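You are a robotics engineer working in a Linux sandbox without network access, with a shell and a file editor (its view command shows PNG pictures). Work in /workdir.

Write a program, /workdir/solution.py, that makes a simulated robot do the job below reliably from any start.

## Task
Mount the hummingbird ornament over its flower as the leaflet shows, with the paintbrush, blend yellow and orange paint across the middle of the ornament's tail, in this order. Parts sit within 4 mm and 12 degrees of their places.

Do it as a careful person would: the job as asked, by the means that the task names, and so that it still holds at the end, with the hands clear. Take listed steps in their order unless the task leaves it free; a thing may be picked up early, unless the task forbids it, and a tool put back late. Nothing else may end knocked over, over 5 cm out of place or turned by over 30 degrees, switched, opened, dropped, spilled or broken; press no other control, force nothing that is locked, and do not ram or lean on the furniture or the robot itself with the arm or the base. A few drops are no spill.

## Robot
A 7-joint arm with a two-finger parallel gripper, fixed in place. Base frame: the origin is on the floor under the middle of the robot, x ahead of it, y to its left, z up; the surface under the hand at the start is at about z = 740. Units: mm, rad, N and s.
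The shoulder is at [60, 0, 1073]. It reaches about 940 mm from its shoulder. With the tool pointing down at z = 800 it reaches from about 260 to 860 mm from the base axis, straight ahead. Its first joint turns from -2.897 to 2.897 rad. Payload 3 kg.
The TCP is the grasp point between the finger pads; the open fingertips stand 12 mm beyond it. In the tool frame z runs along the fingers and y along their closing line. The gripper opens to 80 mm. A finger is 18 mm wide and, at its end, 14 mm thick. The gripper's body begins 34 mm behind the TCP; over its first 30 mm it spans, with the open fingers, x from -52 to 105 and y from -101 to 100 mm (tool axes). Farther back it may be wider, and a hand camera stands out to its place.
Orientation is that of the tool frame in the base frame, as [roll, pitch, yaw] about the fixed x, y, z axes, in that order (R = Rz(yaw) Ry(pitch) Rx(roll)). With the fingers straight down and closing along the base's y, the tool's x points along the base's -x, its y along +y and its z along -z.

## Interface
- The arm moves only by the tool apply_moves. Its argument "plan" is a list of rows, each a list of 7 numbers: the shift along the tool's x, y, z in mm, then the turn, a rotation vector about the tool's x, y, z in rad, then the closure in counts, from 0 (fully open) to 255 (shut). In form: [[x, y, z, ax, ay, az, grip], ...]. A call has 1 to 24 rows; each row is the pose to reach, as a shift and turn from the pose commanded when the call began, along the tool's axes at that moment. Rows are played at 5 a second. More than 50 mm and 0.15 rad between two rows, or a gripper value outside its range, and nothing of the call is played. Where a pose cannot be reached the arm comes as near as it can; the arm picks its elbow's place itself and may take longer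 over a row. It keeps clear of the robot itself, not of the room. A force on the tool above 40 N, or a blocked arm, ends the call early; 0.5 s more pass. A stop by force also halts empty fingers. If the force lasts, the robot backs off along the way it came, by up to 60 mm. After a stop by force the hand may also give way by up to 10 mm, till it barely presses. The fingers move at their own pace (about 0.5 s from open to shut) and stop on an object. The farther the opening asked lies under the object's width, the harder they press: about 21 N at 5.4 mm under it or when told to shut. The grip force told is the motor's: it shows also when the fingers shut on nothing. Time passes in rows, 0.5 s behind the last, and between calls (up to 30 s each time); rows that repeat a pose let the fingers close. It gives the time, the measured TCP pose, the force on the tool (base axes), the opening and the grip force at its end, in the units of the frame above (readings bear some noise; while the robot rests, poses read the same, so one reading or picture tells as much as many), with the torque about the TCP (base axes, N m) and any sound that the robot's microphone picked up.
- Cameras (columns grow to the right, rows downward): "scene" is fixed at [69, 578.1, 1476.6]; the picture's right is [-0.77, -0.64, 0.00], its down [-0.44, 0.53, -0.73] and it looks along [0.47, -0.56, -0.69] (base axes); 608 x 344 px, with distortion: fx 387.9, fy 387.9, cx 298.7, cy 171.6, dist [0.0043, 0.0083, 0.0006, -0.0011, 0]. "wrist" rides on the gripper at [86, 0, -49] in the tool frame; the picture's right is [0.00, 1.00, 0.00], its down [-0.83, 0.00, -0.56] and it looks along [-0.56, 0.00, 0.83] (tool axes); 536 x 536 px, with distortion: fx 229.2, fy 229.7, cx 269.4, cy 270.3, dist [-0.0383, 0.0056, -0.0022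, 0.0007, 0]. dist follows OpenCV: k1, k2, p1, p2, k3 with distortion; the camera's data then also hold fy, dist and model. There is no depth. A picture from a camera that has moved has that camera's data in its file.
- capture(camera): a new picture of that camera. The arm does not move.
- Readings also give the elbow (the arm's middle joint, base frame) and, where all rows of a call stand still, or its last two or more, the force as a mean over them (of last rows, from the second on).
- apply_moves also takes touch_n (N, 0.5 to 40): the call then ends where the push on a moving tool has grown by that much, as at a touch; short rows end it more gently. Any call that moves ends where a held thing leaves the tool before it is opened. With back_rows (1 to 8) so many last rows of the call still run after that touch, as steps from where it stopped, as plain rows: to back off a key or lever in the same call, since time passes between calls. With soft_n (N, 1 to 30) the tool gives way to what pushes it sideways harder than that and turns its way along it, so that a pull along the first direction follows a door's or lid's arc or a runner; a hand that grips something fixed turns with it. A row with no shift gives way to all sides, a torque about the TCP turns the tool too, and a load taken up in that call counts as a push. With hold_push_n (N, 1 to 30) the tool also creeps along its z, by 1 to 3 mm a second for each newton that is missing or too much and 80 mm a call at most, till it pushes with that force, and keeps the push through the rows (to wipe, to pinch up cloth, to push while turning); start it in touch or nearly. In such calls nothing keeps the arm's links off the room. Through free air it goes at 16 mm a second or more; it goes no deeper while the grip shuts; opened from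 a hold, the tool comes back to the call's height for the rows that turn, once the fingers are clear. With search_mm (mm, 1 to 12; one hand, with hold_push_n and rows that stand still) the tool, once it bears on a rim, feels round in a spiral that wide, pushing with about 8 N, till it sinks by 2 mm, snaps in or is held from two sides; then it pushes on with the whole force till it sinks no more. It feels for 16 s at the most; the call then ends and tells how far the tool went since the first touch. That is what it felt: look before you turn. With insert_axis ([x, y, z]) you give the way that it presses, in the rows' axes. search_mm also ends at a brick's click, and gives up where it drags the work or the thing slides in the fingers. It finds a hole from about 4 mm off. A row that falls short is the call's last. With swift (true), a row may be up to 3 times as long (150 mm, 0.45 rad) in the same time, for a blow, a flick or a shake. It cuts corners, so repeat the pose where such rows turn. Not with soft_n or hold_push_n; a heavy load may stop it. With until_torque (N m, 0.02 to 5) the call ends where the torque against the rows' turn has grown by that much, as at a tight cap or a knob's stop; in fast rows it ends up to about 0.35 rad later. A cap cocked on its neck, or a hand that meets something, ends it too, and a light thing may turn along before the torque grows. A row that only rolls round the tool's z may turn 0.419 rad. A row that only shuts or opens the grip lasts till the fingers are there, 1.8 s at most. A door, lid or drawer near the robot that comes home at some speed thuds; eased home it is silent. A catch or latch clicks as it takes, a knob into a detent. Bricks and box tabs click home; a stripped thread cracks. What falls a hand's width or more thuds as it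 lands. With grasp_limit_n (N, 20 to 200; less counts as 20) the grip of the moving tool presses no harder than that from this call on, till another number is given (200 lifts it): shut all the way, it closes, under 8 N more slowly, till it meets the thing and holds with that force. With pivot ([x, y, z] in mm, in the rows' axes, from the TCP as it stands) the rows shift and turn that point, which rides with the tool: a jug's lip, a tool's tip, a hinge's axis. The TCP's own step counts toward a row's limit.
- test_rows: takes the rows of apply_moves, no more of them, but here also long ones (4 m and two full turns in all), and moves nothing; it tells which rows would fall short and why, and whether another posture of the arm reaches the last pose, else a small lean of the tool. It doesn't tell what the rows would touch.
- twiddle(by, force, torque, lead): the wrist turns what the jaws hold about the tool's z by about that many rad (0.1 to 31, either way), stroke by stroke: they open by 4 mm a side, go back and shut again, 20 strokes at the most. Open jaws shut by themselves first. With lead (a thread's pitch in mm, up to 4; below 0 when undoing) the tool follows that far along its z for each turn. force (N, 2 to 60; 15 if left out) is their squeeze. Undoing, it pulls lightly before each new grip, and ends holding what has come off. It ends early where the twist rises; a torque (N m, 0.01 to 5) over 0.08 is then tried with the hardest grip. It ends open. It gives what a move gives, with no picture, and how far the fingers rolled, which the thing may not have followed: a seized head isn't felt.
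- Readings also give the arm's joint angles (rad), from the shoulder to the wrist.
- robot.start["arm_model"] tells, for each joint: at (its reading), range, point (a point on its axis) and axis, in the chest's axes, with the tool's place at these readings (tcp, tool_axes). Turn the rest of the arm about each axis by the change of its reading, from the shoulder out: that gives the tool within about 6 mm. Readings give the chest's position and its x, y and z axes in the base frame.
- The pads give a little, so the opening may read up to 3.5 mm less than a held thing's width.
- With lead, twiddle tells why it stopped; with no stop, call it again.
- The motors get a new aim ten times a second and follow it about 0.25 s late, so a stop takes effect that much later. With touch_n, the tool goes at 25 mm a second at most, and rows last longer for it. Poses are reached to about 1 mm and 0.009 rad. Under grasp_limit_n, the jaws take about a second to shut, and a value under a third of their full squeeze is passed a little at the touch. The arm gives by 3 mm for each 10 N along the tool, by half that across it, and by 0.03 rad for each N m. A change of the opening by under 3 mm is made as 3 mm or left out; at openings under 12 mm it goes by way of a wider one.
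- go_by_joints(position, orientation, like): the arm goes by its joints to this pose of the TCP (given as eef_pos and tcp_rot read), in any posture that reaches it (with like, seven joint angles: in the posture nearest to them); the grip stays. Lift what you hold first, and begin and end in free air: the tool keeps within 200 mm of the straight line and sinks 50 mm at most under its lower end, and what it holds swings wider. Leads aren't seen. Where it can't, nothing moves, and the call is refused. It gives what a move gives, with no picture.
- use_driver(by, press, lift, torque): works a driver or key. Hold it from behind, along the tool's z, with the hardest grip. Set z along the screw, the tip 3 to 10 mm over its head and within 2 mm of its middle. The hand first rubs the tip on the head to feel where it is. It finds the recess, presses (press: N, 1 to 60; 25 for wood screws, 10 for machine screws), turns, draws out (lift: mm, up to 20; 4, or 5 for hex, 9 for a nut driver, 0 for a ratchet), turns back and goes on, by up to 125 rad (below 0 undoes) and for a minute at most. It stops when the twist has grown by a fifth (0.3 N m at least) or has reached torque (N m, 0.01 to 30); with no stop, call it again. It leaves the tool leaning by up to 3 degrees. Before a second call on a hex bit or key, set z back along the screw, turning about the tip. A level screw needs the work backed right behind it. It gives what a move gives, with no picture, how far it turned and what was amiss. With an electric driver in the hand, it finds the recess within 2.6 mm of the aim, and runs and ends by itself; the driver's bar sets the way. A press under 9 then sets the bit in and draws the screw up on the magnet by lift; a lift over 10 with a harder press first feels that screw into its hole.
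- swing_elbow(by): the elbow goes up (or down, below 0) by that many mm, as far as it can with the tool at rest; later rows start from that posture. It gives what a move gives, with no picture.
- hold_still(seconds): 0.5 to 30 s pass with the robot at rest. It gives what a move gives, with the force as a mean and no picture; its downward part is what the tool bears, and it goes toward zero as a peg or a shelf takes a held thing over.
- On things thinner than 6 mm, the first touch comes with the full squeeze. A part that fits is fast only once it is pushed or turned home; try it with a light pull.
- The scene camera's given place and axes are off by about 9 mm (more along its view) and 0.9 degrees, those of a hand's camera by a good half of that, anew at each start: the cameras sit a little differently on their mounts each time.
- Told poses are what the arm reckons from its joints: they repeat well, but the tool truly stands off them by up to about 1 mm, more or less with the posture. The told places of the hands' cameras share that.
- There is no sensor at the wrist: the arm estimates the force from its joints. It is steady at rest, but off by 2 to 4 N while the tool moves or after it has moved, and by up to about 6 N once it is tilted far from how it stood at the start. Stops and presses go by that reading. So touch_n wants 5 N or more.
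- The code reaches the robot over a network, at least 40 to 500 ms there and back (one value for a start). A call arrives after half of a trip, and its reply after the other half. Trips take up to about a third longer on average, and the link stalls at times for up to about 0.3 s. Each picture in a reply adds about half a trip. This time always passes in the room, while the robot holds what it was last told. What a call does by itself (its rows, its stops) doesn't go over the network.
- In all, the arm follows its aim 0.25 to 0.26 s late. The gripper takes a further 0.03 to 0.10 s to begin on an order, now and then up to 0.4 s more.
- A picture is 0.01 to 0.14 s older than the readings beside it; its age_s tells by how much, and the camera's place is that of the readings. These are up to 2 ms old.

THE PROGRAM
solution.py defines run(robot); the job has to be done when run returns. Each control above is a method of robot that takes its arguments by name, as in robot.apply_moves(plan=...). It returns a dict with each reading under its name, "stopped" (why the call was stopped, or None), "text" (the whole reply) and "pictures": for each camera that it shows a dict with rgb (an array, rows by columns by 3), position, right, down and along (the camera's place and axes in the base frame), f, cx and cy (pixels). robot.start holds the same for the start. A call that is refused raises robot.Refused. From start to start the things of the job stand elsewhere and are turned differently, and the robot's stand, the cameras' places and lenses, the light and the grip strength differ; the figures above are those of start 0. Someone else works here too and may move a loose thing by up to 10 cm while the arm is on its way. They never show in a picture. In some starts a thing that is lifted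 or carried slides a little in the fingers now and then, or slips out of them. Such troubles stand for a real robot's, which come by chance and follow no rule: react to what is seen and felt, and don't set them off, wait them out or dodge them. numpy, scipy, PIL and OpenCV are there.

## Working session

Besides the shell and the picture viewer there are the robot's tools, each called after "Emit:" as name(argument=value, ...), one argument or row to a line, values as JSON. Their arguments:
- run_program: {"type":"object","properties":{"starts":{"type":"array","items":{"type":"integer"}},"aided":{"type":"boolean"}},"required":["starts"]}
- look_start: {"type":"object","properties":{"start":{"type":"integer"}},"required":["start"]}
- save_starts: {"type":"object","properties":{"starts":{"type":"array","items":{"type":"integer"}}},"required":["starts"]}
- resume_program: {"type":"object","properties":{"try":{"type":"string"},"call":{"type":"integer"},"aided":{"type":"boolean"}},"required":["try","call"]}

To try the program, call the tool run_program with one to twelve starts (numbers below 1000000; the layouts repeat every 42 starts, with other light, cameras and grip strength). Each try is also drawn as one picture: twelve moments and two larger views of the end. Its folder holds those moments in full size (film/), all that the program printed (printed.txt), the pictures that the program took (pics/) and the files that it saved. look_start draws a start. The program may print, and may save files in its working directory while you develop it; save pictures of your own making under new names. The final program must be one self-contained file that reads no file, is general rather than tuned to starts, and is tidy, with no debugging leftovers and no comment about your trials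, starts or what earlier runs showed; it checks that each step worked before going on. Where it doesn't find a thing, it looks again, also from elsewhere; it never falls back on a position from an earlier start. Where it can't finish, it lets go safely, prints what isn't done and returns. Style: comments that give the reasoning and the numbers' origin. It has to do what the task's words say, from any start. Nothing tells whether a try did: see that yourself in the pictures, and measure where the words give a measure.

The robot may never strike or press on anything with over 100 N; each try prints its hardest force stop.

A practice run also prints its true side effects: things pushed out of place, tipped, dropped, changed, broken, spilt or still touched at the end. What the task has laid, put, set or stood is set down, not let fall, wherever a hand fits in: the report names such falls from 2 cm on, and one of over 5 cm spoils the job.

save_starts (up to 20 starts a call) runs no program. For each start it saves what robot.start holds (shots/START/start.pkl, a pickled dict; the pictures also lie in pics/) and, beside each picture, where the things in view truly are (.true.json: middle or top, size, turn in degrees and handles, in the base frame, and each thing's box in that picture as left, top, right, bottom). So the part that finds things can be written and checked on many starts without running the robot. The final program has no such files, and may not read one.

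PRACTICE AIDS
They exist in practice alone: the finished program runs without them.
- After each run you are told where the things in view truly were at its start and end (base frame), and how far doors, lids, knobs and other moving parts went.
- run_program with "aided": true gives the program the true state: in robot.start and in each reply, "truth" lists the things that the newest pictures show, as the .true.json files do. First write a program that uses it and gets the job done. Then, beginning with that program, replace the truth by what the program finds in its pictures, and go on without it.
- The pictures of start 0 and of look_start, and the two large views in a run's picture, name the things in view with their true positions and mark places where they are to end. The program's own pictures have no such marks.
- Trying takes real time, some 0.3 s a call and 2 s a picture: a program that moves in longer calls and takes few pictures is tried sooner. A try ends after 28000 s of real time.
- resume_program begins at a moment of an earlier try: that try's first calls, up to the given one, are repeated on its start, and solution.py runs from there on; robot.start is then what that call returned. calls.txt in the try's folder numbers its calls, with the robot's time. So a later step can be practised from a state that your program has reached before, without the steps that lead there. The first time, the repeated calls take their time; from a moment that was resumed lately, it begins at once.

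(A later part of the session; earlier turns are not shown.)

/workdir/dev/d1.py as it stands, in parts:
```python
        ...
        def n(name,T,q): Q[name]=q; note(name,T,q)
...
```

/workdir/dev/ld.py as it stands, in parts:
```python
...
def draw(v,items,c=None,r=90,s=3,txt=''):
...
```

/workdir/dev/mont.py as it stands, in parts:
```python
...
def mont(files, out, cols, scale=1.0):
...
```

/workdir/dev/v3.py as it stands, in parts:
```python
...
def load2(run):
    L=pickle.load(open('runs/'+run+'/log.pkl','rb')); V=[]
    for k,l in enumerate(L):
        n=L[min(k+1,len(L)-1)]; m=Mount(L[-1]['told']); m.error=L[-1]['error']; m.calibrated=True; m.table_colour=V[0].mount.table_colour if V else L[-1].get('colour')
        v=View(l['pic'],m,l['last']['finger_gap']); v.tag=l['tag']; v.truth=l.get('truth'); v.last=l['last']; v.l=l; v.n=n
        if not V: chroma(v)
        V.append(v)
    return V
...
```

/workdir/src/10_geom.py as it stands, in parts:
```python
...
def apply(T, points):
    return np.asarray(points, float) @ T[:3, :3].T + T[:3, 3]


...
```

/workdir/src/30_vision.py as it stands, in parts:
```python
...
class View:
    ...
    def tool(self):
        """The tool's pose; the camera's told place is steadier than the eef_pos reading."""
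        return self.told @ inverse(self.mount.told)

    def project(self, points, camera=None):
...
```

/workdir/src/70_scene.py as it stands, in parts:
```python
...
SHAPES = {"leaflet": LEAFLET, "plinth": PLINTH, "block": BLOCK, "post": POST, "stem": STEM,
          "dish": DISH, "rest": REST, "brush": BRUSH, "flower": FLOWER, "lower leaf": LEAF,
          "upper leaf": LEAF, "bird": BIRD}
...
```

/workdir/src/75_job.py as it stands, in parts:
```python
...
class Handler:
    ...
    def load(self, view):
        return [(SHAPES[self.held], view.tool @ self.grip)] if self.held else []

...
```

```bash
cd /workdir && cat dev/trace.py dev/res.py dev/x1.py dev/h2.py dev/v3.py dev/ld.py dev/t2.py dev/tr.py
```

```text
import pickle,time
LOG=[]; TAG=['survey']; T0=time.time()
np.set_printoptions(precision=2,suppress=True,linewidth=170)
TN={'leaflet':'leaflet','plinth':'slate plinth','block':'drying block','post':'oak post','stem':'flower stem','dish':'paint dish','rest':'brush rest','brush':'paintbrush','flower':'clay flower','lower leaf':'clay leaf','upper leaf':'clay leaf','bird':'hummingbird ornament'}
JOB=[None]
def f6(T): return f"{T[:3,3].round(2).tolist()} {(rotvec(T)/DEG).round(1).tolist()}"
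class Spy:
    def __init__(s,r): s.r=r; s.n=0; s.start=r.start; s.Refused=r.Refused
    def __getattr__(s,k):
        f=getattr(s.r,k)
        def g(**kw):
            s.n+=1; r=f(**kw)
            if k=='capture':
                j=JOB[0]
                if kw['camera']=='wrist' and j: LOG.append(dict(tag=TAG[0],n=s.n,pic=r['pictures']['wrist'],last={k:x for k,x in j.arm.reading.items() if k not in('pictures','truth')},truth=r.get('truth'),poses=dict(j.scene.poses),held=j.held,grip=j.grip,error=j.arm.mount.error.copy(),told=j.arm.mount.told.copy(),mounted=list(j.scene.mounted),table=None if j.scene.table is None else j.scene.table.points[j.scene.table.vertices],fixtures=j.scene.fixtures,colour=j.arm.mount.table_colour,extra={k:(tuple(x) if k=='grasp' and x else x) for k,x in vars(j).items() if k in('grasp','home')}))
            else:
                o={a:b for a,b in kw.items() if a not in('plan','position','orientation','like','insert_axis')}
                if o or r['stopped'] or 'out of reach' in r['text'] or k!='apply_moves':
                    print(f"    #{s.n} {k if k!='apply_moves' else len(kw['plan'])} {o} -> z{r['eef_pos'][2]:.1f} gap{r['finger_gap']} F{r['contact_force']} {str(r['stopped'])[:90] if r['stopped'] else ''}"+(' OUT OF REACH' if 'out of reach' in r['text'] else '')+(' | '+r['text'].split('\n')[0][:260] if 'search_mm' in kw else ''))
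            return r
        return g
def wrapm(cls,name,before=None,after=None):
    f=getattr(cls,name)
    def g(self,*a,**k):
        x=before(self,*a,**k) if before else None
        r=f(self,*a,**k)
        if after: after(self,r,x,*a,**k)
        return r
    setattr(cls,name,g)
def terr(name,T):
    ts=[t for t in (LOG[-1]['truth'] or []) if t['name']==TN[name]]
    if not ts: return ''
    c=apply(T,SHAPES[name].middle); t=min(ts,key=lambda t:np.linalg.norm(c-t['centre']))
    return f"truth d{(c-t['centre']).round(1).tolist()} yaw{t['yaw']} tilt{t['tilt']} z{t['foot_top_z']}"
def tag(t): TAG[0]=t
wrapm(Handler,'__init__',after=lambda s,r,x,rob: JOB.__setitem__(0,s))
wrapm(Handler,'overview',before=lambda s: tag('survey'),after=lambda s,r,x: tag('plinth'))
wrapm(Handler,'get_bearings',after=lambda s,r,x: print('bearings',len(LOG),'cam',f6(s.arm.mount.error),'missing',[n for n in SHAPES if n not in s.scene.poses]))
wrapm(Handler,'find',before=lambda s,n,*a: tag('find '+n),after=lambda s,r,x,n,*a: print(f'found {n} p{len(LOG)-1}',s.scene.middle(n).round(0).tolist(),f'tilt {math.acos(min(1,s.scene.poses[n][2,2]))/DEG:.0f}',terr(n,s.scene.poses[n])))
wrapm(Handler,'take',before=lambda s,n,g: (tag('take '+n),print(f'  take {n} #{s.arm.robot.n} at',g.tool[:3,3].round(1).tolist(),'z',g.tool[:3,2].round(2).tolist(),'y',g.tool[:3,1].round(2).tolist())))
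wrapm(Handler,'check_grip',before=lambda s,v: s.grip,after=lambda s,r,x,v: print(f'    grip p{len(LOG)-1}',f6(s.grip@inverse(x)),terr(s.held,v.tool@s.grip)))
wrapm(Assembler,'insert',before=lambda s,n,w,e: (tag('insert '+n),print(f'  insert {n} #{s.arm.robot.n} early {e}')))
wrapm(Assembler,'sight_holder',before=lambda s,n,v: s.scene.poses[SEATS[n].holder],after=lambda s,r,x,n,v: print(f'    holder {r:.2f}',f6(inverse(x)@s.scene.poses[SEATS[n].holder])))
wrapm(Assembler,'height_over_seat',after=lambda s,r,x,n,w: print(f'    over seat {r:.1f}'))
wrapm(Handler,'let_go',before=lambda s: print(f'    let go #{s.arm.robot.n}',(s.arm.pose@s.grip)[:3,3].round(1).tolist()))
wrapm(Scene,'watch',before=lambda s,*a: dict(s.poses),after=lambda s,r,x,*a: [print('    WATCH moved',n,round(difference(x[n],s.poses[n])[0])) for n in x if x[n] is not s.poses[n]])
_run=run
def run(robot):
    try: _run(Spy(robot))
    finally:
        pickle.dump(LOG,open('log.pkl','wb')); print('pictures',len(LOG),'real',round(time.time()-T0),'robot',JOB[0].arm.reading['time_s'])
# res.py RUN CALL -> dev/state.py: what the program knew at the last picture before that call
__name__='x'
exec(open('/workdir/dev/v3.py').read())
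import base64,zlib
V=load2(sys.argv[1]); call=int(sys.argv[2])
later=[v for v in V if v.l['n']>call]; l=(later[0] if later else V[-1]).l
if 'table' in V[-1].l: table,fix=V[-1].l['table'],V[-1].l['fixtures']
else:
    S=Scene((69,578,1476)); S.table=table_outline(Evidence(V[:13])); S.poses=dict(l['poses']); S.add_wall(); table,fix=S.table.points[S.table.vertices],S.fixtures
st=dict(poses={k:T.tolist() for k,T in l['poses'].items()},mounted=l['mounted'],held=l['held'],grip=None if l['grip'] is None else l['grip'].tolist(),error=l['error'].tolist(),told=l['told'].tolist(),table=table.tolist(),fixtures=fix.round().tolist(),colour=V[0].mount.table_colour.tolist(),extra=l.get('extra'))
print('state of call',l['n'],'held',l['held'],'mounted',l['mounted'])
open('dev/state.py','w').write(f'''
import base64,zlib
STATE=pickle.loads(zlib.decompress(base64.b64decode({base64.b64encode(zlib.compress(pickle.dumps(st)))!r})))
def restored(cls,robot):
    S=STATE; robot.start=dict(robot.start); robot.start['pictures']={{'wrist':robot.r.capture(camera='wrist')['pictures']['wrist'],'scene':{{'position':(69,578,1476)}}}}
    job=cls(robot); s,m=job.scene,job.arm.mount
    s.poses={{k:np.array(T) for k,T in S['poses'].items()}}; s.mounted=S['mounted']; s.table=ConvexHull(S['table']); s.fixtures=np.array(S['fixtures'])
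    m.error,m.told,m.calibrated,m.table_colour=np.array(S['error']),np.array(S['told']),True,np.array(S['colour'])
    job.arm.closure=255 if S['held'] else int(round(255*(1-min(80,job.arm.gap)/80)))
    if S['held']: job.held,job.grip=S['held'],np.array(S['grip'])
    if S['extra']:
        for k,x in S['extra'].items(): setattr(job,k,Grasp(*x) if k=='grasp' and x else x)
    return job
''')

def brush_pose(job, tip, azimuth, pitch):
    """tool pose with the brush's tip at a point, pointing pitch below level towards azimuth"""
    B = shift(*tip) @ turn(azimuth * Z) @ turn(pitch * Y) @ shift(*-BRUSH_TIP)
    return B @ inverse(job.grip)
def best_az(job, tips, pitch, but):
    pts=job.scene.cloud(*but); out=[]
    for a in range(0,360,15):
        Ts=[brush_pose(job,t,a*DEG,pitch) for t in tips]
        c=min(clearance(T,10,pts) for T in Ts)
        if c>8: out.append((max(strain(posture(T)[0]) for T in Ts)+0.1*np.abs(posture(Ts[0])[0]-job.arm.joints).max(),a))
    print('azimuths',[(round(c,2),a) for c,a in out]); return min(out)[1]*DEG
def tr(name):
    return [(t['centre'],t['yaw'],t['tilt'],t['foot_top_z']) for t in LOG[-1]['truth'] if t['name']==TN[name]]
def _run(robot):
    job=restored(Assembler,robot); s=job.scene; arm=job.arm
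    s.poses['bird']=shift(z=-4)@s.poses['bird']; tag('bird')
    tail=apply(s.poses['bird'],(-25,0,36))
    vs=[job.look_at(tail,120,t,a) for t,a in [(10,0),(40,90)]]
    T,q=settle(Evidence(vs,s.known('bird')),BIRD,s.poses['bird'],FREE,vs); print('bird',q,f6(inverse(s.poses['plinth'])@T),tr('bird')); s.poses['bird']=T
    s.poses['brush']=shift(609,-210,753.5)@turn(-146*DEG*Z)
    job.find('brush'); job.find('dish'); home=s.poses['brush']; print('brush',f6(home))
    g,_=job.choose_grasp('brush',lambda g:(0.3*(1-g.tool[0,2]),None)); print(g)
    job.take('brush',g)
    pitch=50*DEG
    for colour in ('yellow',):
        tag('dip '+colour); p=apply(s.poses['dish'],(*PAINTS[colour],0))
        az=best_az(job,[p+4*Z],pitch,['dish']); job.go(brush_pose(job,p+40*Z,az,pitch))
        for h in (20,10,7,5.5,4,2.5,20):
            arm.slide(brush_pose(job,p+h*Z,az,pitch),2); v=job.look(); print('h',h,len(LOG)-1,arm.force,tr('brush'),arm.reading['text'][-150:].replace('\n','|') if h==2.5 else '')
        job.check_grip(v)
    tag('paint'); tail=apply(s.poses['bird'],(-25,0,36.3))
    az=best_az(job,[tail],pitch,['bird']); job.go(brush_pose(job,tail+40*Z,az,pitch)); job.check_grip(job.look())
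    for h in (8,5,3,1.5,0,-1.5):
        arm.slide(brush_pose(job,tail+h*Z,az,pitch),2); v=job.look(); print('h',h,len(LOG)-1,arm.force,tr('brush'),tr('bird'))
        arm.slide(brush_pose(job,tail+25*Z,az,pitch),5); v=job.look()
    job.check_grip(v)
__name__='x'
exec(open('/workdir/dev/v3.py').read()); exec(open('/workdir/dev/d1.py').read())
def terr(v,name,T):
    ts=[t for t in v.truth if t['name']==TN[name]]
    if not ts: return ''
    c=apply(T,SHAPES[name].middle); t=min(ts,key=lambda t:np.linalg.norm(c-t['centre']))
    return f"d{(c-t['centre']).round(1)} tilt {math.acos(min(1,T[2,2]))/DEG:.1f}:{t['tilt']}"
def f6(T): return f"{T[[0,2],3].round(1)} {rotvec(T)[1]/DEG:.1f}"
ims=[]; rng=np.random.default_rng(1)
for run in sys.argv[1:]:
    V=load2(run); prev=None
    for k,v in enumerate(V):
        name=v.l['held']
        if not name: prev=None; continue
        if name=='brush' and k not in(7,8,13,15,20,27): continue
        sh=SHAPES[name]; g=v.l['grip'] if prev is None else prev; t0=time.time()
        kn=[(SHAPES[a],T) for a,T in v.l['poses'].items()]
        dp=9 if name in('brush','lower leaf') else 2
        DEBUG=run[:3]=='011' and k in(16,22,29) or k==7
        G,q=HeldPart(v,sh,dp,kn).fit(g); prev=G; dt=time.time()-t0; e=[]; DEBUG=0
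        for _ in range(4):
            P=shift(z=dp)@twist(rng.normal(size=6)*(2.5,0,2.5,0,0.1,0))@shift(z=-dp)
            H,_=HeldPart(v,sh,dp,kn).fit(P@G); e.append(f"{np.linalg.norm((P@G-G)[:3,3]):.0f}>{np.linalg.norm((H-G)[:3,3]):.1f}/{difference(H,G)[1]/DEG:.0f}")
        print(k,name,f'q{q:.2f}',f6(shift(z=-dp)@G@inverse(g)@shift(z=dp)),terr(v,name,v.tool@G),f'{dt:.1f}s',' '.join(e))
        if k in(22,24,29,31): ims.append(draw(v,[(sh,v.tool@G)],c=(268,330),r=90,s=2.2))
if ims: mont(ims,'dev/a.png',4,1)
exec(open('/workdir/dev/ld.py').read())
# v3 run idx,idx,... [radius scale cols]: logged pictures with the overlay of what the program believed just after each
def load2(run):
    L=pickle.load(open('runs/'+run+'/log.pkl','rb')); V=[]
    for k,l in enumerate(L):
        n=L[min(k+1,len(L)-1)]; m=Mount(L[-1]['told']); m.error=L[-1]['error']; m.calibrated=True; m.table_colour=V[0].mount.table_colour if V else L[-1].get('colour')
        v=View(l['pic'],m,l['last']['finger_gap']); v.tag=l['tag']; v.truth=l.get('truth'); v.last=l['last']; v.l=l; v.n=n
        if not V: chroma(v)
        V.append(v)
    return V
if __name__=='__main__':
    V=load2(sys.argv[1]); ims=[]; r=int(sys.argv[3]) if len(sys.argv)>3 else 200; s=float(sys.argv[4]) if len(sys.argv)>4 else 1.2
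    for k in sys.argv[2].split(','):
        raw=k.endswith('r'); k=int(k.rstrip('r')); v=V[k]
        n=v.n if v.n['held']==v.l['held'] else v.l
        items=[(SHAPES[a],T) for a,T in n['poses'].items() if a!='leaflet' and apply(inverse(v.camera),T[:3,3])[2]>30]
        if n['held']: items=[(SHAPES[n['held']],v.tool@n['grip'])]+items
        ims.append(draw(v,[] if raw else items,c=(268,int(sys.argv[6]) if len(sys.argv)>6 else 300),r=r,s=s,txt=f'{k} {v.tag}'))
    mont(ims,'dev/a.png',int(sys.argv[5]) if len(sys.argv)>5 else 3,1)
import sys,pickle,glob,re,time,json
sys.path.insert(0,'/workdir/dev')
from mont import mont
for f in sorted(glob.glob('/workdir/src/[1-8]*.py')): exec(compile(open(f).read(),f,'exec'))
np.set_printoptions(precision=2,suppress=True,linewidth=170)
def tcp(last): return pose(last['eef_pos'],Rotation.from_euler('xyz',last['tcp_rot']).as_matrix())
def loadlog(path):
    L=pickle.load(open(path+'/log.pkl','rb'))
    m=Mount(pose((86,0,-49),Rotation.from_euler('xyz',[-34.2,0,90],degrees=True).as_matrix()))
    V=[]
    for l in L:
        v=View(l['pic'],m,l['last']['finger_gap']); v.tag=l['tag']; v.truth=l.get('truth'); v.last=l['last']; V.append(v)
    return V
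def truthof(V,name):
    for v in V:
        for t in v.truth or []:
            if t['name']==name: return t
def tpose(t): return shift(t['centre'][0],t['centre'][1],t['foot_top_z'][0])@turn(t['yaw']*DEG*Z)
def draw(v,items,c=None,r=90,s=3,txt=''):
    if c is None: c=v.project(apply(items[0][1],items[0][0].middle))
    x0,y0=int(c[0]-r),int(c[1]-r)
    im=cv2.warpAffine(np.ascontiguousarray(v.rgb[...,::-1]),np.float32([[s,0,-x0*s],[0,s,-y0*s]]),(int(2*r*s),)*2,flags=cv2.INTER_CUBIC)
    for k,(sh,T) in enumerate(items):
        p,n=outline(v,sh,T,spacing=2.5)
        for u in v.project(apply(T,p)): cv2.circle(im,(int(round((u[0]-x0)*s*8)),int(round((u[1]-y0)*s*8))),6,[(255,0,255),(0,255,255),(255,255,0),(0,0,255)][k%4],-1,cv2.LINE_AA,3)
    im=np.ascontiguousarray(im[::-1,::-1]); cv2.putText(im,txt,(4,16),0,0.5,(0,0,255),1,cv2.LINE_AA)
    return im
def calrun(run,verbose=True):
    V=loadlog('runs/'+run); m=V[0].mount
    S=np.array([inverse(tcp(v.last))@v.told for v in V]); m.told=pose(S[:,:3,3].mean(0),Rotation.from_matrix(S[:,:3,:3]).mean().as_matrix())
    T0=tpose(truthof(V,'slate plinth'))
    P=[v for v in V if v.tag=='plinth']+[v for v in V if v.tag=='survey' and (sample(v.unhidden(),v.project(apply(T0,PLINTH.corners)))>0.9).all()]
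    T,s=calibrate(P,PLINTH,T0); m.calibrated=True
    if verbose: print(run,len(P),round(s,2),m.error[:3,3],rotvec(m.error)/DEG,(inverse(T0)@T)[:3,3],rotvec(inverse(T0)@T)/DEG)
    return V
def shapefit(make,p0,groups,spread,reaches=(5,4,4,3,3,2,2,2),prior=3.0,pervw=0.3):
    """make(p)->(pieces,marks); groups: list of [views,T]"""
    p=np.array(p0,float); NP=len(p); spread=np.array(spread,float)
    def flat(p):
        pc,mk=make(p); return [np.asarray(a,float) for a in list(pc)+list(mk)],len(pc)
    allv=[(v,g) for g,(vs,_) in enumerate(groups) for v in vs]; Ts=[T for _,T in groups]; E=np.zeros((len(allv),3))
    for reach in reaches:
        base,npc=flat(p); D=[flat(p+1e-3*e)[0] for e in np.eye(NP)]
        MS=[np.concatenate([b[:,:,None]]+[((d[k]-b)/1e-3)[:,:,None] for d in D],2) for k,b in enumerate(base)]
        n=NP+6*len(groups)+3*len(allv); H=np.zeros((n,n)); gr=np.zeros(n); R=[]
        for k,(v,g) in enumerate(allv):
            T=shift(*E[k])@Ts[g]
            rims=[rim(v.project(apply(T,m[:,:,0])),m.reshape(len(m),-1),1.5) for m in MS]
            own=np.concatenate([np.full(len(r[0]),j) for j,r in enumerate(rims)]); M=np.vstack([r[0] for r in rims]).reshape(-1,3,NP+1); N=np.vstack([r[1] for r in rims])
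            px=v.project(apply(T,M[:,:,0])); o=px+1.5*N; keep=sample(v.unhidden(),px)>0.99
            for j,(_,_,(s,f)) in enumerate(rims[:npc]): keep&=(own==j)|(own>=npc)|((o@s.T-f).max(1)>0)
            M,N,px=M[keep],N[keep],px[keep]; off,ok=find_edges(v,px,N,reach); M,N,px,off=M[ok],N[ok],px[ok],off[ok]
            P=M[:,:,0]; J3=np.stack([((v.project(apply(T,P+1e-3*e))-px)*N).sum(1)/1e-3 for e in np.eye(3)],1)
            J=np.zeros((len(P),n)); J[:,:NP]=np.einsum('ni,nij->nj',J3,M[:,:,1:]); J[:,NP+6*g:NP+6*g+6]=np.c_[J3,np.cross(P,J3)]
            o=NP+6*len(groups)+3*k; J[:,o:o+3]=J3@T[:3,:3].T
            w=1/(1+(off/(0.25*reach))**2); H+=(J.T*w)@J; gr+=(J.T*w)@off; R.append(off)
        pr=np.r_[np.full(NP,1/prior**2),np.tile(1/np.maximum(spread,1e-5)**2,len(groups)),np.full(3*len(allv),1/pervw**2*4)]
        cur=np.r_[p-p0,np.zeros(6*len(groups)),E.ravel()]
        d=np.linalg.solve(H+np.diag(pr),gr-pr*cur); p+=d[:NP]
        for g in range(len(groups)): Ts[g]=Ts[g]@twist(d[NP+6*g:])
        E+=d[NP+6*len(groups):].reshape(-1,3); R=np.concatenate(R)
    print('resid',round(np.median(abs(R)),2),round((abs(R)<1).mean(),2),'p',np.round(p,1).tolist())
    sh=Shape(*make(p)); return p,sh,Ts,[(v,shift(*E[k])@Ts[g]) for k,(v,g) in enumerate(allv)]
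exec(open('/workdir/dev/ld.py').read())
from tr import things
print([t for t in things(0) if t['name'] in('paintbrush','paint dish','hummingbird ornament')])
for i in range(42):
    th={t['name']:t for t in things(i)}
    b=th.get('paintbrush'); d=th.get('paint dish'); r=th.get('brush rest')
    if not b: print(i,'none'); continue
    s=f"{i:2d} c{b['centre']} yaw{b['yaw']} t{b['tilt']} z{b['foot_top_z']} r{np.hypot(b['centre'][0]-60,b['centre'][1]):.0f}"
    for o in (d,r):
        if o: s+=f" | {apply(inverse(tpose(b)),o['centre'])[:2].round().tolist()}"
    if d: s+=f" dish r{np.hypot(d['centre'][0]-60,d['centre'][1]):.0f}"
    print(s)
import json,pickle,numpy as np,sys
from scipy.spatial.transform import Rotation as Ro
def things(i):
    out=[]
    for c in ('scene','wrist'):
        for t in json.load(open(f'shots/{i}/pics/000_{c}.true.json'))['things']:
            if not any(o['name']==t['name'] and o['centre']==t['centre'] for o in out): out.append(t)
    return out
if __name__=='__main__':
  for i in range(44):
    d=pickle.load(open(f'shots/{i}/start.pkl','rb'))
    R=Ro.from_euler('xyz',d['tcp_rot']).as_matrix()
    w=d['pictures']['wrist']
    s=f"{i:2d} tcp{np.round(d['eef_pos']).astype(int).tolist()} yaw{d['tcp_rot'][2]:.2f} cam{np.round(R.T@(w['position']-np.array(d['eef_pos']))).astype(int).tolist()} al{np.round(R.T@w['along'],2).tolist()} f{w['f']:.0f} sh{d['chest position'][2]:.0f} {w['rgb'].shape[:2]}"
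    print(s)
```

View /workdir/start0/pics/000_scene.png

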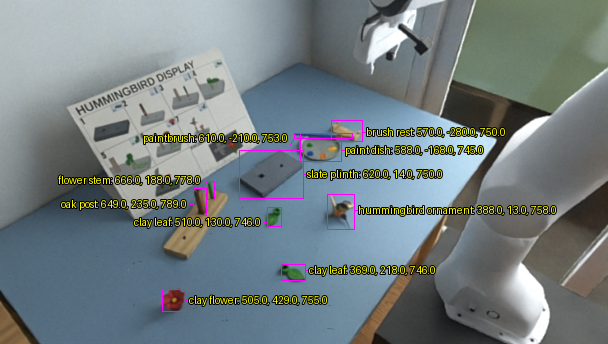

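```bash
cd /workdir && ls runs/013_start0 runs/013_start0/film; cat runs/011_start0/printed.txt | head -120; python3 -c "
import json;print(json.dumps(json.load(open('shots/0/pics/000_scene.true.json')))[:3500])"
```

```text
runs/013_start0:
calls.txt
film
film.png
log.pkl
pics
printed.txt
solution.py

runs/013_start0/film:
00_294s.png
01_311s.png
02_311s.png
03_328s.png
04_328s.png
05_346s.png
06_346s.png
07_364s.png
08_364s.png
09_386s.png
10_386s.png
11_389s.png
bearings 13 cam [0.74, 3.2, -3.32] [0.6, 0.5, 0.4] missing ['brush']
found post p13 [649.0, 236.0, 789.0] tilt 0 truth d[0.0, 1.1, -0.0] yaw-70.0 tilt0 z[744.0, 834.0]
  take post #29 at [0.0, 0.0, 78.0] z [0.0, -0.0, -1.0] y [1.0, 0.0, 0.0]
    #33 go_by_joints {} -> z868.0 gap23.9 F[-0.4, 1.4, -1.3] 
    #35 13 {'touch_n': 8} -> z821.2 gap23.9 F[-0.9, 0.9, 0.2] 
    #37 1 {'grasp_limit_n': 25.0} -> z821.5 gap14.1 F[-1.2, 0.8, 0.4] 
    grip p16 [-0.39, 0.45, 0.38] [0.2, 0.8, 0.1] truth d[-1.3, 0.5, -0.3] yaw-70.0 tilt0 z[787.0, 877.0]
  insert post #39 early 0
    grip p17 [-0.28, 0.03, 0.15] [-0.1, 0.3, 0.1] truth d[-2.0, 0.8, -0.5] yaw-92.0 tilt1 z[782.0, 872.0]
    holder 0.99 [0.07, -0.42, 0.0] [0.0, 0.0, -0.1]
    grip p18 [-0.17, 0.01, 0.09] [0.0, 0.1, 0.2] truth d[-2.0, 1.1, -0.8] yaw-92.0 tilt1 z[771.0, 862.0]
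    holder 0.97 [-0.06, -0.19, 0.0] [0.0, 0.0, -0.0]
    #44 14 {'touch_n': 6} -> z832.3 gap14.1 F[-0.4, 0.5, -0.8] 
    over seat 10.2
    #45 9 {'touch_n': 7} -> z821.8 gap14.1 F[-1.5, 0.1, 3.9] 
    let go #45 [624.5, 48.5, 743.7]
found stem p19 [666.0, 189.0, 778.0] tilt 0 truth d[0.2, 1.2, -0.0] yaw-70.0 tilt0 z[744.0, 812.0]
  take stem #50 at [0.0, 0.0, 60.0] z [-0.17, 0.0, -0.98] y [0.0, 1.0, 0.0]
    #53 go_by_joints {} -> z847.8 gap17.9 F[-0.7, 0.5, -2.1] 
    #55 13 {'touch_n': 8} -> z802.7 gap17.9 F[2.3, -0.2, 1.6] 
    #57 1 {'grasp_limit_n': 25.0} -> z803.3 gap8.0 F[1.2, -0.3, 1.4] 
    grip p22 [0.12, 0.18, 0.88] [-0.3, -1.5, -0.0] truth d[-0.9, 2.2, -1.3] yaw-70.0 tilt4 z[786.0, 855.0]
  insert stem #59 early 0
    grip p23 [-0.05, 0.07, 0.23] [0.1, -0.5, 0.0] truth d[-0.4, 1.9, -1.0] yaw-92.0 tilt5 z[783.0, 851.0]
    holder 0.90 [0.36, 0.88, 0.0] [0.0, 0.0, -0.0]
    grip p24 [0.0, 0.06, 0.07] [0.1, 0.3, 0.0] truth d[-0.0, 1.8, -1.5] yaw-92.0 tilt6 z[772.0, 841.0]
    holder 0.87 [0.3, -0.11, 0.0] [0.0, 0.0, 0.0]
    #64 14 {'touch_n': 6} -> z818.4 gap8.0 F[-0.8, -0.6, 2.6] stopped in row 13: the force on the tool changed by as much as was asked; the commanded po
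    over seat 14.2
    #65 3 {'hold_push_n': 8, 'search_mm': 4} -> z815.6 gap0.0 F[-0.3, 0.7, -0.1] stopped in row 3: the held thing left the tool; the commanded pose is now the measured one | time_s: 139.9
    over seat 11.4
    #66 10 {'touch_n': 7} -> z801.2 gap0.0 F[0.2, -1.0, 0.1] 
    let go #66 [613.6, -17.6, 741.0]
found lower leaf p25 [370.0, 220.0, 746.0] tilt 0 truth d[0.8, 1.9, 0.5] yaw-167.0 tilt0 z[740.0, 753.0]
  take lower leaf #70 at [-1.6, 0.0, 17.4] z [0.17, 0.0, -0.98] y [0.0, 1.0, 0.0]
    #75 13 {'touch_n': 8} -> z756.5 gap30.0 F[0.6, -0.3, 0.3] 
    #77 1 {'grasp_limit_n': 25.0} -> z756.6 gap15.6 F[0.5, -0.3, 0.1] 
    grip p28 [-0.1, 0.42, -0.41] [-0.1, -0.2, -0.0] truth d[-0.7, -0.1, 1.0] yaw-167.0 tilt0 z[782.0, 795.0]
  insert lower leaf #79 early 8
    grip p29 [-14.68, -0.02, 14.43] [-3.1, 20.2, 3.6] truth d[-0.6, -12.4, -13.8] yaw-92.0 tilt8 z[826.0, 847.0]
    holder 0.41 [-0.28, 0.42, 0.0] [-0.1, 2.1, -0.0]
    grip p30 [0.01, -0.01, 0.01] [0.1, -0.1, -0.0] truth d[-0.6, -16.2, -9.5] yaw-89.0 tilt11 z[827.0, 852.0]
    holder 0.45 [-0.64, -0.32, -0.02] [-0.0, -0.1, -0.2]
    grip p31 [0.03, -0.01, 0.04] [0.1, -0.1, -0.0] truth d[-0.8, -16.1, -9.2] yaw-89.0 tilt10 z[826.0, 850.0]
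    holder 0.46 [0.28, -0.12, 0.01] [-0.0, -0.1, 0.0]
    #88 14 {'touch_n': 6} -> z828.0 gap15.6 F[-0.5, 0.9, -1.0] 
    over seat 45.6
    #89 24 {'touch_n': 7} -> z793.9 gap15.6 F[0.1, -1.1, -1.7] 
    #90 2 {'touch_n': 7} -> z792.5 gap15.6 F[-0.9, -2.1, 3.6] 
    let go #90 [611.5, -18.6, 770.0]
    #93 24 {} -> z837.1 gap29.6 F[0.2, -2.4, 2.4] stopped in row 7: the force on the tool passed its limit at 65 N (the readings are from af
the arm was stopped on its way
found upper leaf p32 [510.0, 130.0, 746.0] tilt 0 truth d[0.5, -0.0, 0.5] yaw104.0 tilt0 z[740.0, 753.0]
no way to hold the upper leaf
found upper leaf p33 [510.0, 130.0, 746.0] tilt 0 truth d[0.3, -0.4, 0.5] yaw104.0 tilt0 z[740.0, 753.0]
no way to hold the upper leaf
found flower p34 [505.0, 430.0, 755.0] tilt 0 truth d[-0.3, 0.9, 0.4] yaw115.0 tilt0 z[740.0, 770.0]
  take flower #99 at [0.0, 0.0, 27.0] z [-0.07, 0.16, -0.98] y [0.92, 0.38, 0.0]
    #103 12 {'touch_n': 8} -> z766.0 gap53.6 F[-0.1, 1.2, -1.4] 
    #105 1 {'grasp_limit_n': 25.0} -> z766.4 gap41.4 F[-0.5, 0.1, -1.5] 
    grip p37 [-0.1, 0.46, -0.07] [0.0, -0.4, -0.0] truth d[0.6, 1.0, 1.1] yaw115.0 tilt0 z[782.0, 812.0]
  insert flower #107 early 0
    grip p38 [0.08, 0.15, -0.02] [-0.1, -0.1, -0.1] truth d[-0.3, 1.9, 0.6] yaw133.0 tilt2 z[833.0, 865.0]
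    holder 0.35 [1.25, 0.21, 0.04] [-0.5, 0.0, 0.5]
    grip p39 [0.04, 0.02, -0.04] [-0.0, 0.1, -0.1] truth d[-0.4, 2.0, 0.9] yaw133.0 tilt2 z[822.0, 854.0]
    holder 0.30 [0.44, 0.27, 0.02] [0.0, 0.5, -0.1]
    grip p40 [0.04, 0.01, -0.04] [-0.0, 0.1, -0.0] truth d[-0.2, 1.5, 1.2] yaw134.0 tilt2 z[822.0, 854.0]
    holder 0.42 [-0.06, 0.06, -0.0] [0.0, 0.0, 0.1]
    #115 14 {'touch_n': 6} -> z832.0 gap41.4 F[1.1, 1.0, -0.1] 
    over seat 4.2
    #116 5 {'touch_n': 7} -> z825.4 gap41.4 F[-1.1, 0.2, -0.4] 
    let go #116 [610.5, -20.8, 799.5]
found bird p42 [387.0, 14.0, 758.0] tilt 51 truth d[-1.3, 1.1, 0.1] yaw173.0 tilt51 z[685.0, 830.0]
  take bird #122 at [4.0, -23.0, 48.5] z [0.77, 0.48, -0.42] y [-0.0, -0.66, -0.75]
    #126 12 {'touch_n': 8} -> z785.0 gap18.2 F[-0.2, 1.6, -0.7] 
    #128 1 {'grasp_limit_n': 25.0} -> z785.1 gap3.4 F[-0.2, 1.4, -0.8] 
    grip p45 [-0.11, 0.07, -0.15] [-1.2, -1.1, 1.0] truth d[0.7, 0.2, 0.6] yaw172.0 tilt51 z[728.0, 873.0]
  insert bird #130 early 0
    grip p46 [-0.3, 0.01, 0.57] [-0.5, -0.2, -0.7] truth d[0.7, 0.7, -0.6] yaw-92.0 tilt1 z[854.0, 923.0]
    holder 0.87 [-2.18, -0.37, 0.0] [0.1, -0.1, 0.6]
    grip p47 [0.06, -0.04, 0.36] [-0.0, -0.6, -0.1] truth d[0.4, 1.0, -0.4] yaw-91.0 tilt1 z[845.0, 914.0]
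    holder 0.90 [0.1, -0.09, -0.0] [-0.3, -0.1, 0.7]
    #135 14 {'touch_n': 6} -> z881.7 gap3.4 F[0.1, -0.4, 0.8] stopped in row 12: the force on the tool changed by as much as was asked; the commanded po
    over seat 11.0
    #136 3 {'hold_push_n': 8, 'search_mm': 4} -> z864.2 gap3.4 F[1.9, -1.1, 1.5] stopped in row 3: it sank and bears again, or is held from two sides; the commanded pose i | time_s: 284.4
    over seat -6.5
    #137 3 {'touch_n': 7} -> z866.8 gap3.4 F[1.8, -0.7, -1.3] 
    let go #137 [627.3, 49.8, 818.1]
pictures 49 real 478 robot 294.3
{"time_s": 0.0, "things": [{"name": "slate plinth", "centre": [620.0, 14.0, 750.0], "size": [160.0, 90.0, 20.0], "yaw": -92.0, "tilt": 0, "foot_top_z": [740.0, 760.0], "box": [239, 150, 303, 198]}, {"name": "oak post", "centre": [649.0, 235.0, 789.0], "size": [14.0, 14.0, 90.0], "yaw": -70.0, "tilt": 0, "foot_top_z": [744.0, 834.0], "box": [193, 188, 206, 215]}, {"name": "flower stem", "centre": [666.0, 188.0, 778.0], "size": [8.0, 8.0, 68.0], "yaw": -70.0, "tilt": 0, "foot_top_z": [744.0, 812.0], "box": [207, 181, 214, 199]}, {"name": "clay leaf", "centre": [510.0, 130.0, 746.0], "size": [58.0, 29.0, 13.0], "yaw": 104.0, "tilt": 0, "foot_top_z": [740.0, 753.0], "box": [267, 207, 281, 226]}, {"name": "clay leaf", "centre": [369.0, 218.0, 746.0], "size": [58.0, 29.0, 13.0], "yaw": -167.0, "tilt": 0, "foot_top_z": [740.0, 753.0], "box": [281, 264, 305, 280]}, {"name": "clay flower", "centre": [505.0, 429.0, 755.0], "size": [43.0, 43.0, 30.0], "yaw": 115.0, "tilt": 0, "foot_top_z": [740.0, 770.0], "box": [162, 289, 185, 311]}, {"name": "hummingbird ornament", "centre": [388.0, 13.0, 758.0], "size": [97.0, 93.0, 66.0], "yaw": 173.0, "tilt": 51, "foot_top_z": [685.0, 830.0], "box": [327, 194, 354, 229]}, {"name": "paintbrush",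 "centre": [610.0, -210.0, 753.0], "size": [179.0, 10.0, 10.0], "yaw": -146.0, "tilt": 2, "foot_top_z": [747.0, 760.0], "box": [294, 133, 352, 138]}, {"name": "paint dish", "centre": [588.0, -168.0, 745.0], "size": [126.0, 126.0, 9.0], "yaw": 4.0, "tilt": 0, "foot_top_z": [740.0, 749.0], "box": [300, 133, 341, 161]}, {"name": "brush rest", "centre": [570.0, -280.0, 750.0], "size": [90.0, 40.0, 20.0], "yaw": 0.0, "tilt": 0, "foot_top_z": [740.0, 760.0], "box": [331, 120, 362, 141]}]}
```

```bash
cd /workdir && cat runs/013_start0/printed.txt | cut -c1-260 | tail -40; python3 dev/v3.py 013_start0 0r,1r,26r,28r 70 4 2 200; cat dev/mont.py
```

```text
bird 0.6881179897575376 [-34.83, 5.38, 76.79] [-0.5, -1.0, 0.6] [([628.0, 41.0, 849.0], -91.0, 0, [816.0, 882.0])]
found brush p3 [610.0, -209.0, 754.0] tilt 1 truth d[-0.4, 1.0, 0.7] yaw-146.0 tilt2 z[747.0, 760.0]
found dish p4 [589.0, -167.0, 744.0] tilt 0 truth d[1.4, 0.9, -0.5] yaw4.0 tilt0 z[740.0, 749.0]
brush [609.56, -208.97, 753.73] [-1.6, -0.5, -146.5]
Grasp(tool=array([[ 1.,  0.,  0., 10.],
       [ 0., -1.,  0.,  0.],
       [ 0.,  0., -1., 10.],
       [ 0.,  0.,  0.,  1.]]), width=10, opening=20, cost=np.float64(0.47500000000000003))
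  take brush #11 at [10.0, 0.0, 10.0] z [0.0, 0.0, -1.0] y [0.0, -1.0, 0.0]
    #15 12 {'touch_n': 8} -> z763.2 gap18.2 F[1.5, 0.5, 0.8] 
    #17 1 {'grasp_limit_n': 25.0} -> z763.2 gap8.7 F[1.2, 0.4, 0.8] 
    grip p7 [0.91, 0.51, -1.16] [-0.4, 2.3, -0.1] truth d[-1.5, 0.7, 1.4] yaw-147.0 tilt2 z[789.0, 802.0]
azimuths [(np.float64(0.37), 0), (np.float64(0.75), 15), (np.float64(1.25), 30), (np.float64(0.65), 195), (np.float64(0.39), 210), (np.float64(0.31), 225), (np.float64(0.25), 240), (np.float64(0.21), 255), (np.float64(0.17), 270), (np.float64(0.17), 285), (np.
h 20 8 [-1.8 -0.6  2.1] [([555.0, -126.0, 828.0], -90.0, 53, [754.0, 903.0])] 
h 10 9 [-1.4 -1.6  0.5] [([555.0, -126.0, 820.0], -91.0, 52, [746.0, 894.0])] 
h 7 10 [-2.2 -3.2  1.2] [([555.0, -126.0, 816.0], -89.0, 52, [742.0, 890.0])] 
h 5.5 11 [-1.2 -2.   2.2] [([555.0, -126.0, 814.0], -90.0, 53, [739.0, 888.0])] 
h 4 12 [-1.1 -1.6  2.5] [([555.0, -126.0, 813.0], -90.0, 53, [739.0, 887.0])] 
h 2.5 13 [-0.8 -1.8  2.7] [([555.0, -126.0, 812.0], -90.0, 52, [738.0, 885.0])] 4.712, -2.094]|chest position: [0.1, 0.2, 1073.0]|chest axes: [[1.0, 0.0, 0.0], [0.0, 1.0, 0.0], [0.0, 0.0, 1.0]]|stops so far: 1, the hardest at 65 N
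h 20 14 [-1.3 -1.7  0.4] [([554.0, -126.0, 828.0], -90.0, 52, [755.0, 902.0])] 
    grip p14 [0.07, 0.09, -0.25] [-0.0, 0.9, -0.0] truth d[-0.2, -1.1, 0.1] yaw-90.0 tilt52 z[755.0, 902.0]
azimuths [(np.float64(0.1), 0), (np.float64(0.11), 15), (np.float64(0.46), 30), (np.float64(1.2), 210), (np.float64(0.36), 225), (np.float64(0.26), 240), (np.float64(0.2), 255), (np.float64(0.15), 270), (np.float64(0.11), 285), (np.float64(0.09), 300), (np.flo
    #36 go_by_joints {} -> z958.9 gap8.7 F[-2.1, -1.6, 0.1] 
    grip p15 [0.28, -0.07, 0.21] [0.1, 1.0, 0.1] truth d[1.2, -0.6, -0.7] yaw-61.0 tilt52 z[887.0, 1035.0]
h 8 16 [-1.4  0.   1.1] [([597.0, 127.0, 930.0], -60.0, 54, [855.0, 1005.0])] [([628.0, 41.0, 849.0], -91.0, 0, [816.0, 882.0])]
h 5 18 [-2.5 -0.5  0.5] [([597.0, 127.0, 927.0], -60.0, 54, [852.0, 1003.0])] [([628.0, 41.0, 849.0], -91.0, 0, [816.0, 882.0])]
h 3 20 [-3.2 -0.5  1.5] [([597.0, 128.0, 926.0], -60.0, 54, [851.0, 1001.0])] [([628.0, 42.0, 849.0], -91.0, 1, [815.0, 883.0])]
h 1.5 22 [-1.7 -0.8  2.8] [([597.0, 128.0, 925.0], -60.0, 54, [850.0, 1000.0])] [([628.0, 43.0, 850.0], -91.0, 2, [814.0, 885.0])]
h 0 24 [-0.9 -1.2  2.6] [([597.0, 128.0, 923.0], -60.0, 53, [849.0, 997.0])] [([629.0, 43.0, 850.0], -91.0, 3, [814.0, 886.0])]
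h -1.5 26 [-1.  -1.2  3.8] [([597.0, 127.0, 921.0], -60.0, 51, [848.0, 993.0])] [([629.0, 43.0, 850.0], -91.0, 3, [813.0, 886.0])]
    grip p27 [-0.33, 0.06, -0.38] [-0.0, 1.9, -0.2] truth d[1.0, -0.9, -0.7] yaw-60.0 tilt51 z[873.0, 1019.0]
pictures 28 real 192 robot 388.7
import sys, cv2, numpy as np
def mont(files, out, cols, scale=1.0):
    ims=[cv2.imread(f) if isinstance(f,str) else f for f in files]
    ims=[cv2.resize(i,None,fx=scale,fy=scale,interpolation=cv2.INTER_CUBIC if scale>1 else cv2.INTER_AREA) for i in ims]
    h=max(i.shape[0] for i in ims); w=max(i.shape[1] for i in ims)
    rows=(len(ims)+cols-1)//cols
    M=np.zeros((rows*h,cols*w,3),np.uint8)
    for k,i in enumerate(ims):
        M[k//cols*h:k//cols*h+i.shape[0],k%cols*w:k%cols*w+i.shape[1]]=i
    cv2.imwrite(out,M)
if __name__=='__main__':
    mont(sys.argv[4:],sys.argv[1],int(sys.argv[2]),float(sys.argv[3]))Traceback (most recent call last):
  File "/workdir/dev/v3.py", line 14, in <module>
    raw=k.endswith('r'); k=int(k.rstrip('r')); v=V[k]
                                                 ~^^^
IndexError: list index out of range
```

View /workdir/dev/a.png

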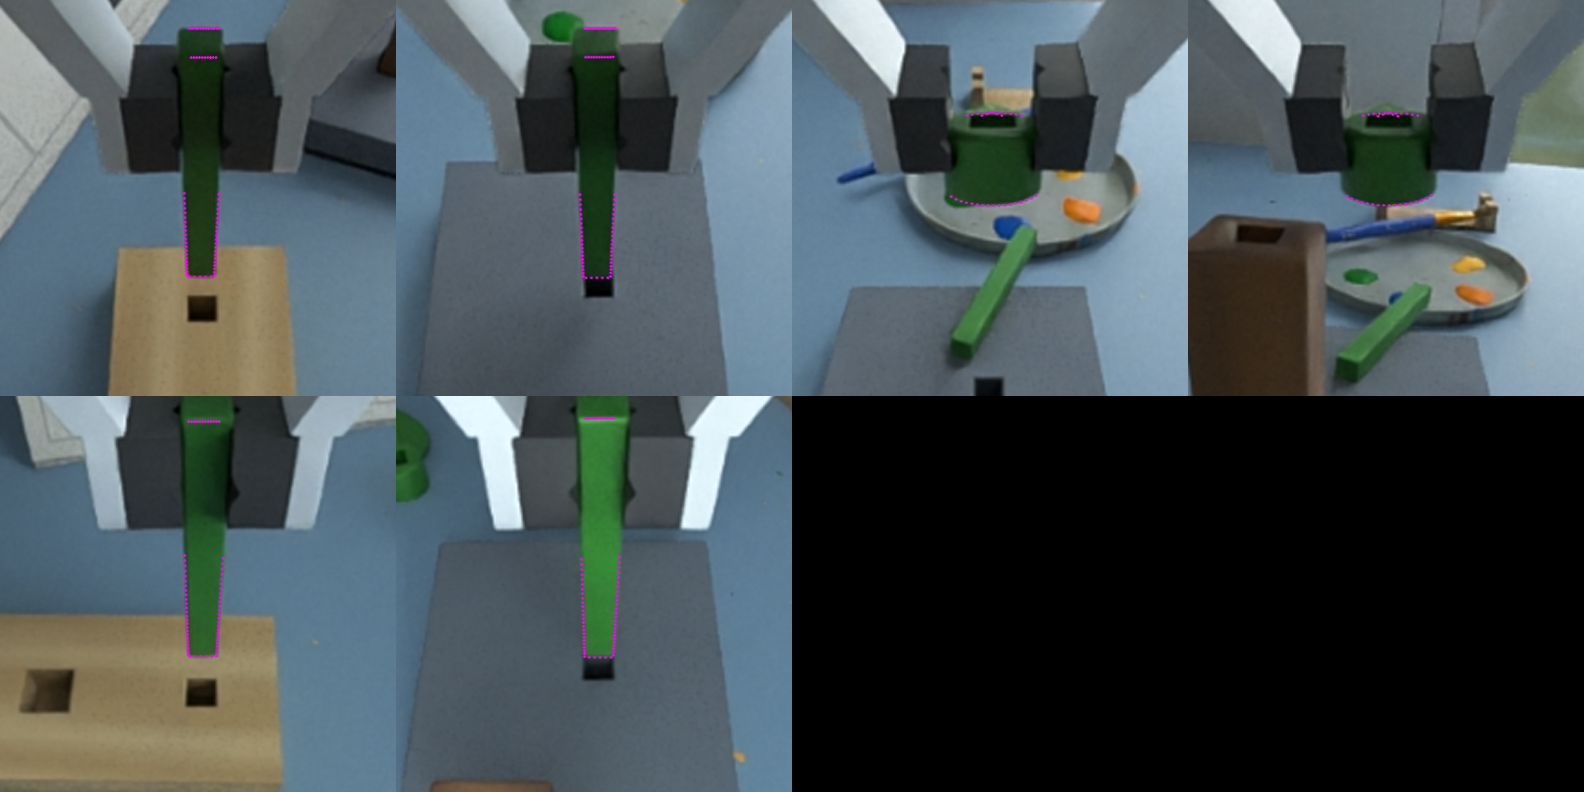

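```bash
cd /workdir && cat > dev/v4.py <<'EOF'
# v4 RUN idx,.. name x,y,z [radius scale cols]: crops about a point of a thing
__name__='x'
exec(open('/workdir/dev/v3.py').read())
V=load2(sys.argv[1]); name=sys.argv[3]; p=np.array(eval(sys.argv[4]),float); r=int(sys.argv[5]); s=float(sys.argv[6]); ims=[]
for k in sys.argv[2].split(','):
    raw=k.endswith('r'); k=int(k.rstrip('r')); v=V[k]; T=v.n['poses'].get(name,v.l['poses'].get(name))
    if T is None: T=v.tool@v.n['grip']
    ims.append(draw(v,[] if raw else [(SHAPES[name],T)],c=v.project(apply(T,p)),r=r,s=s,txt=f'{k} {v.tag}'))
mont(ims,'dev/a.png',int(sys.argv[7]),1)
EOF
python3 dev/v4.py 013_start0 0r,1r,19r,23r,25r,27r bird -25,0,36 55 4.5 3
```

```text
(no output)
```

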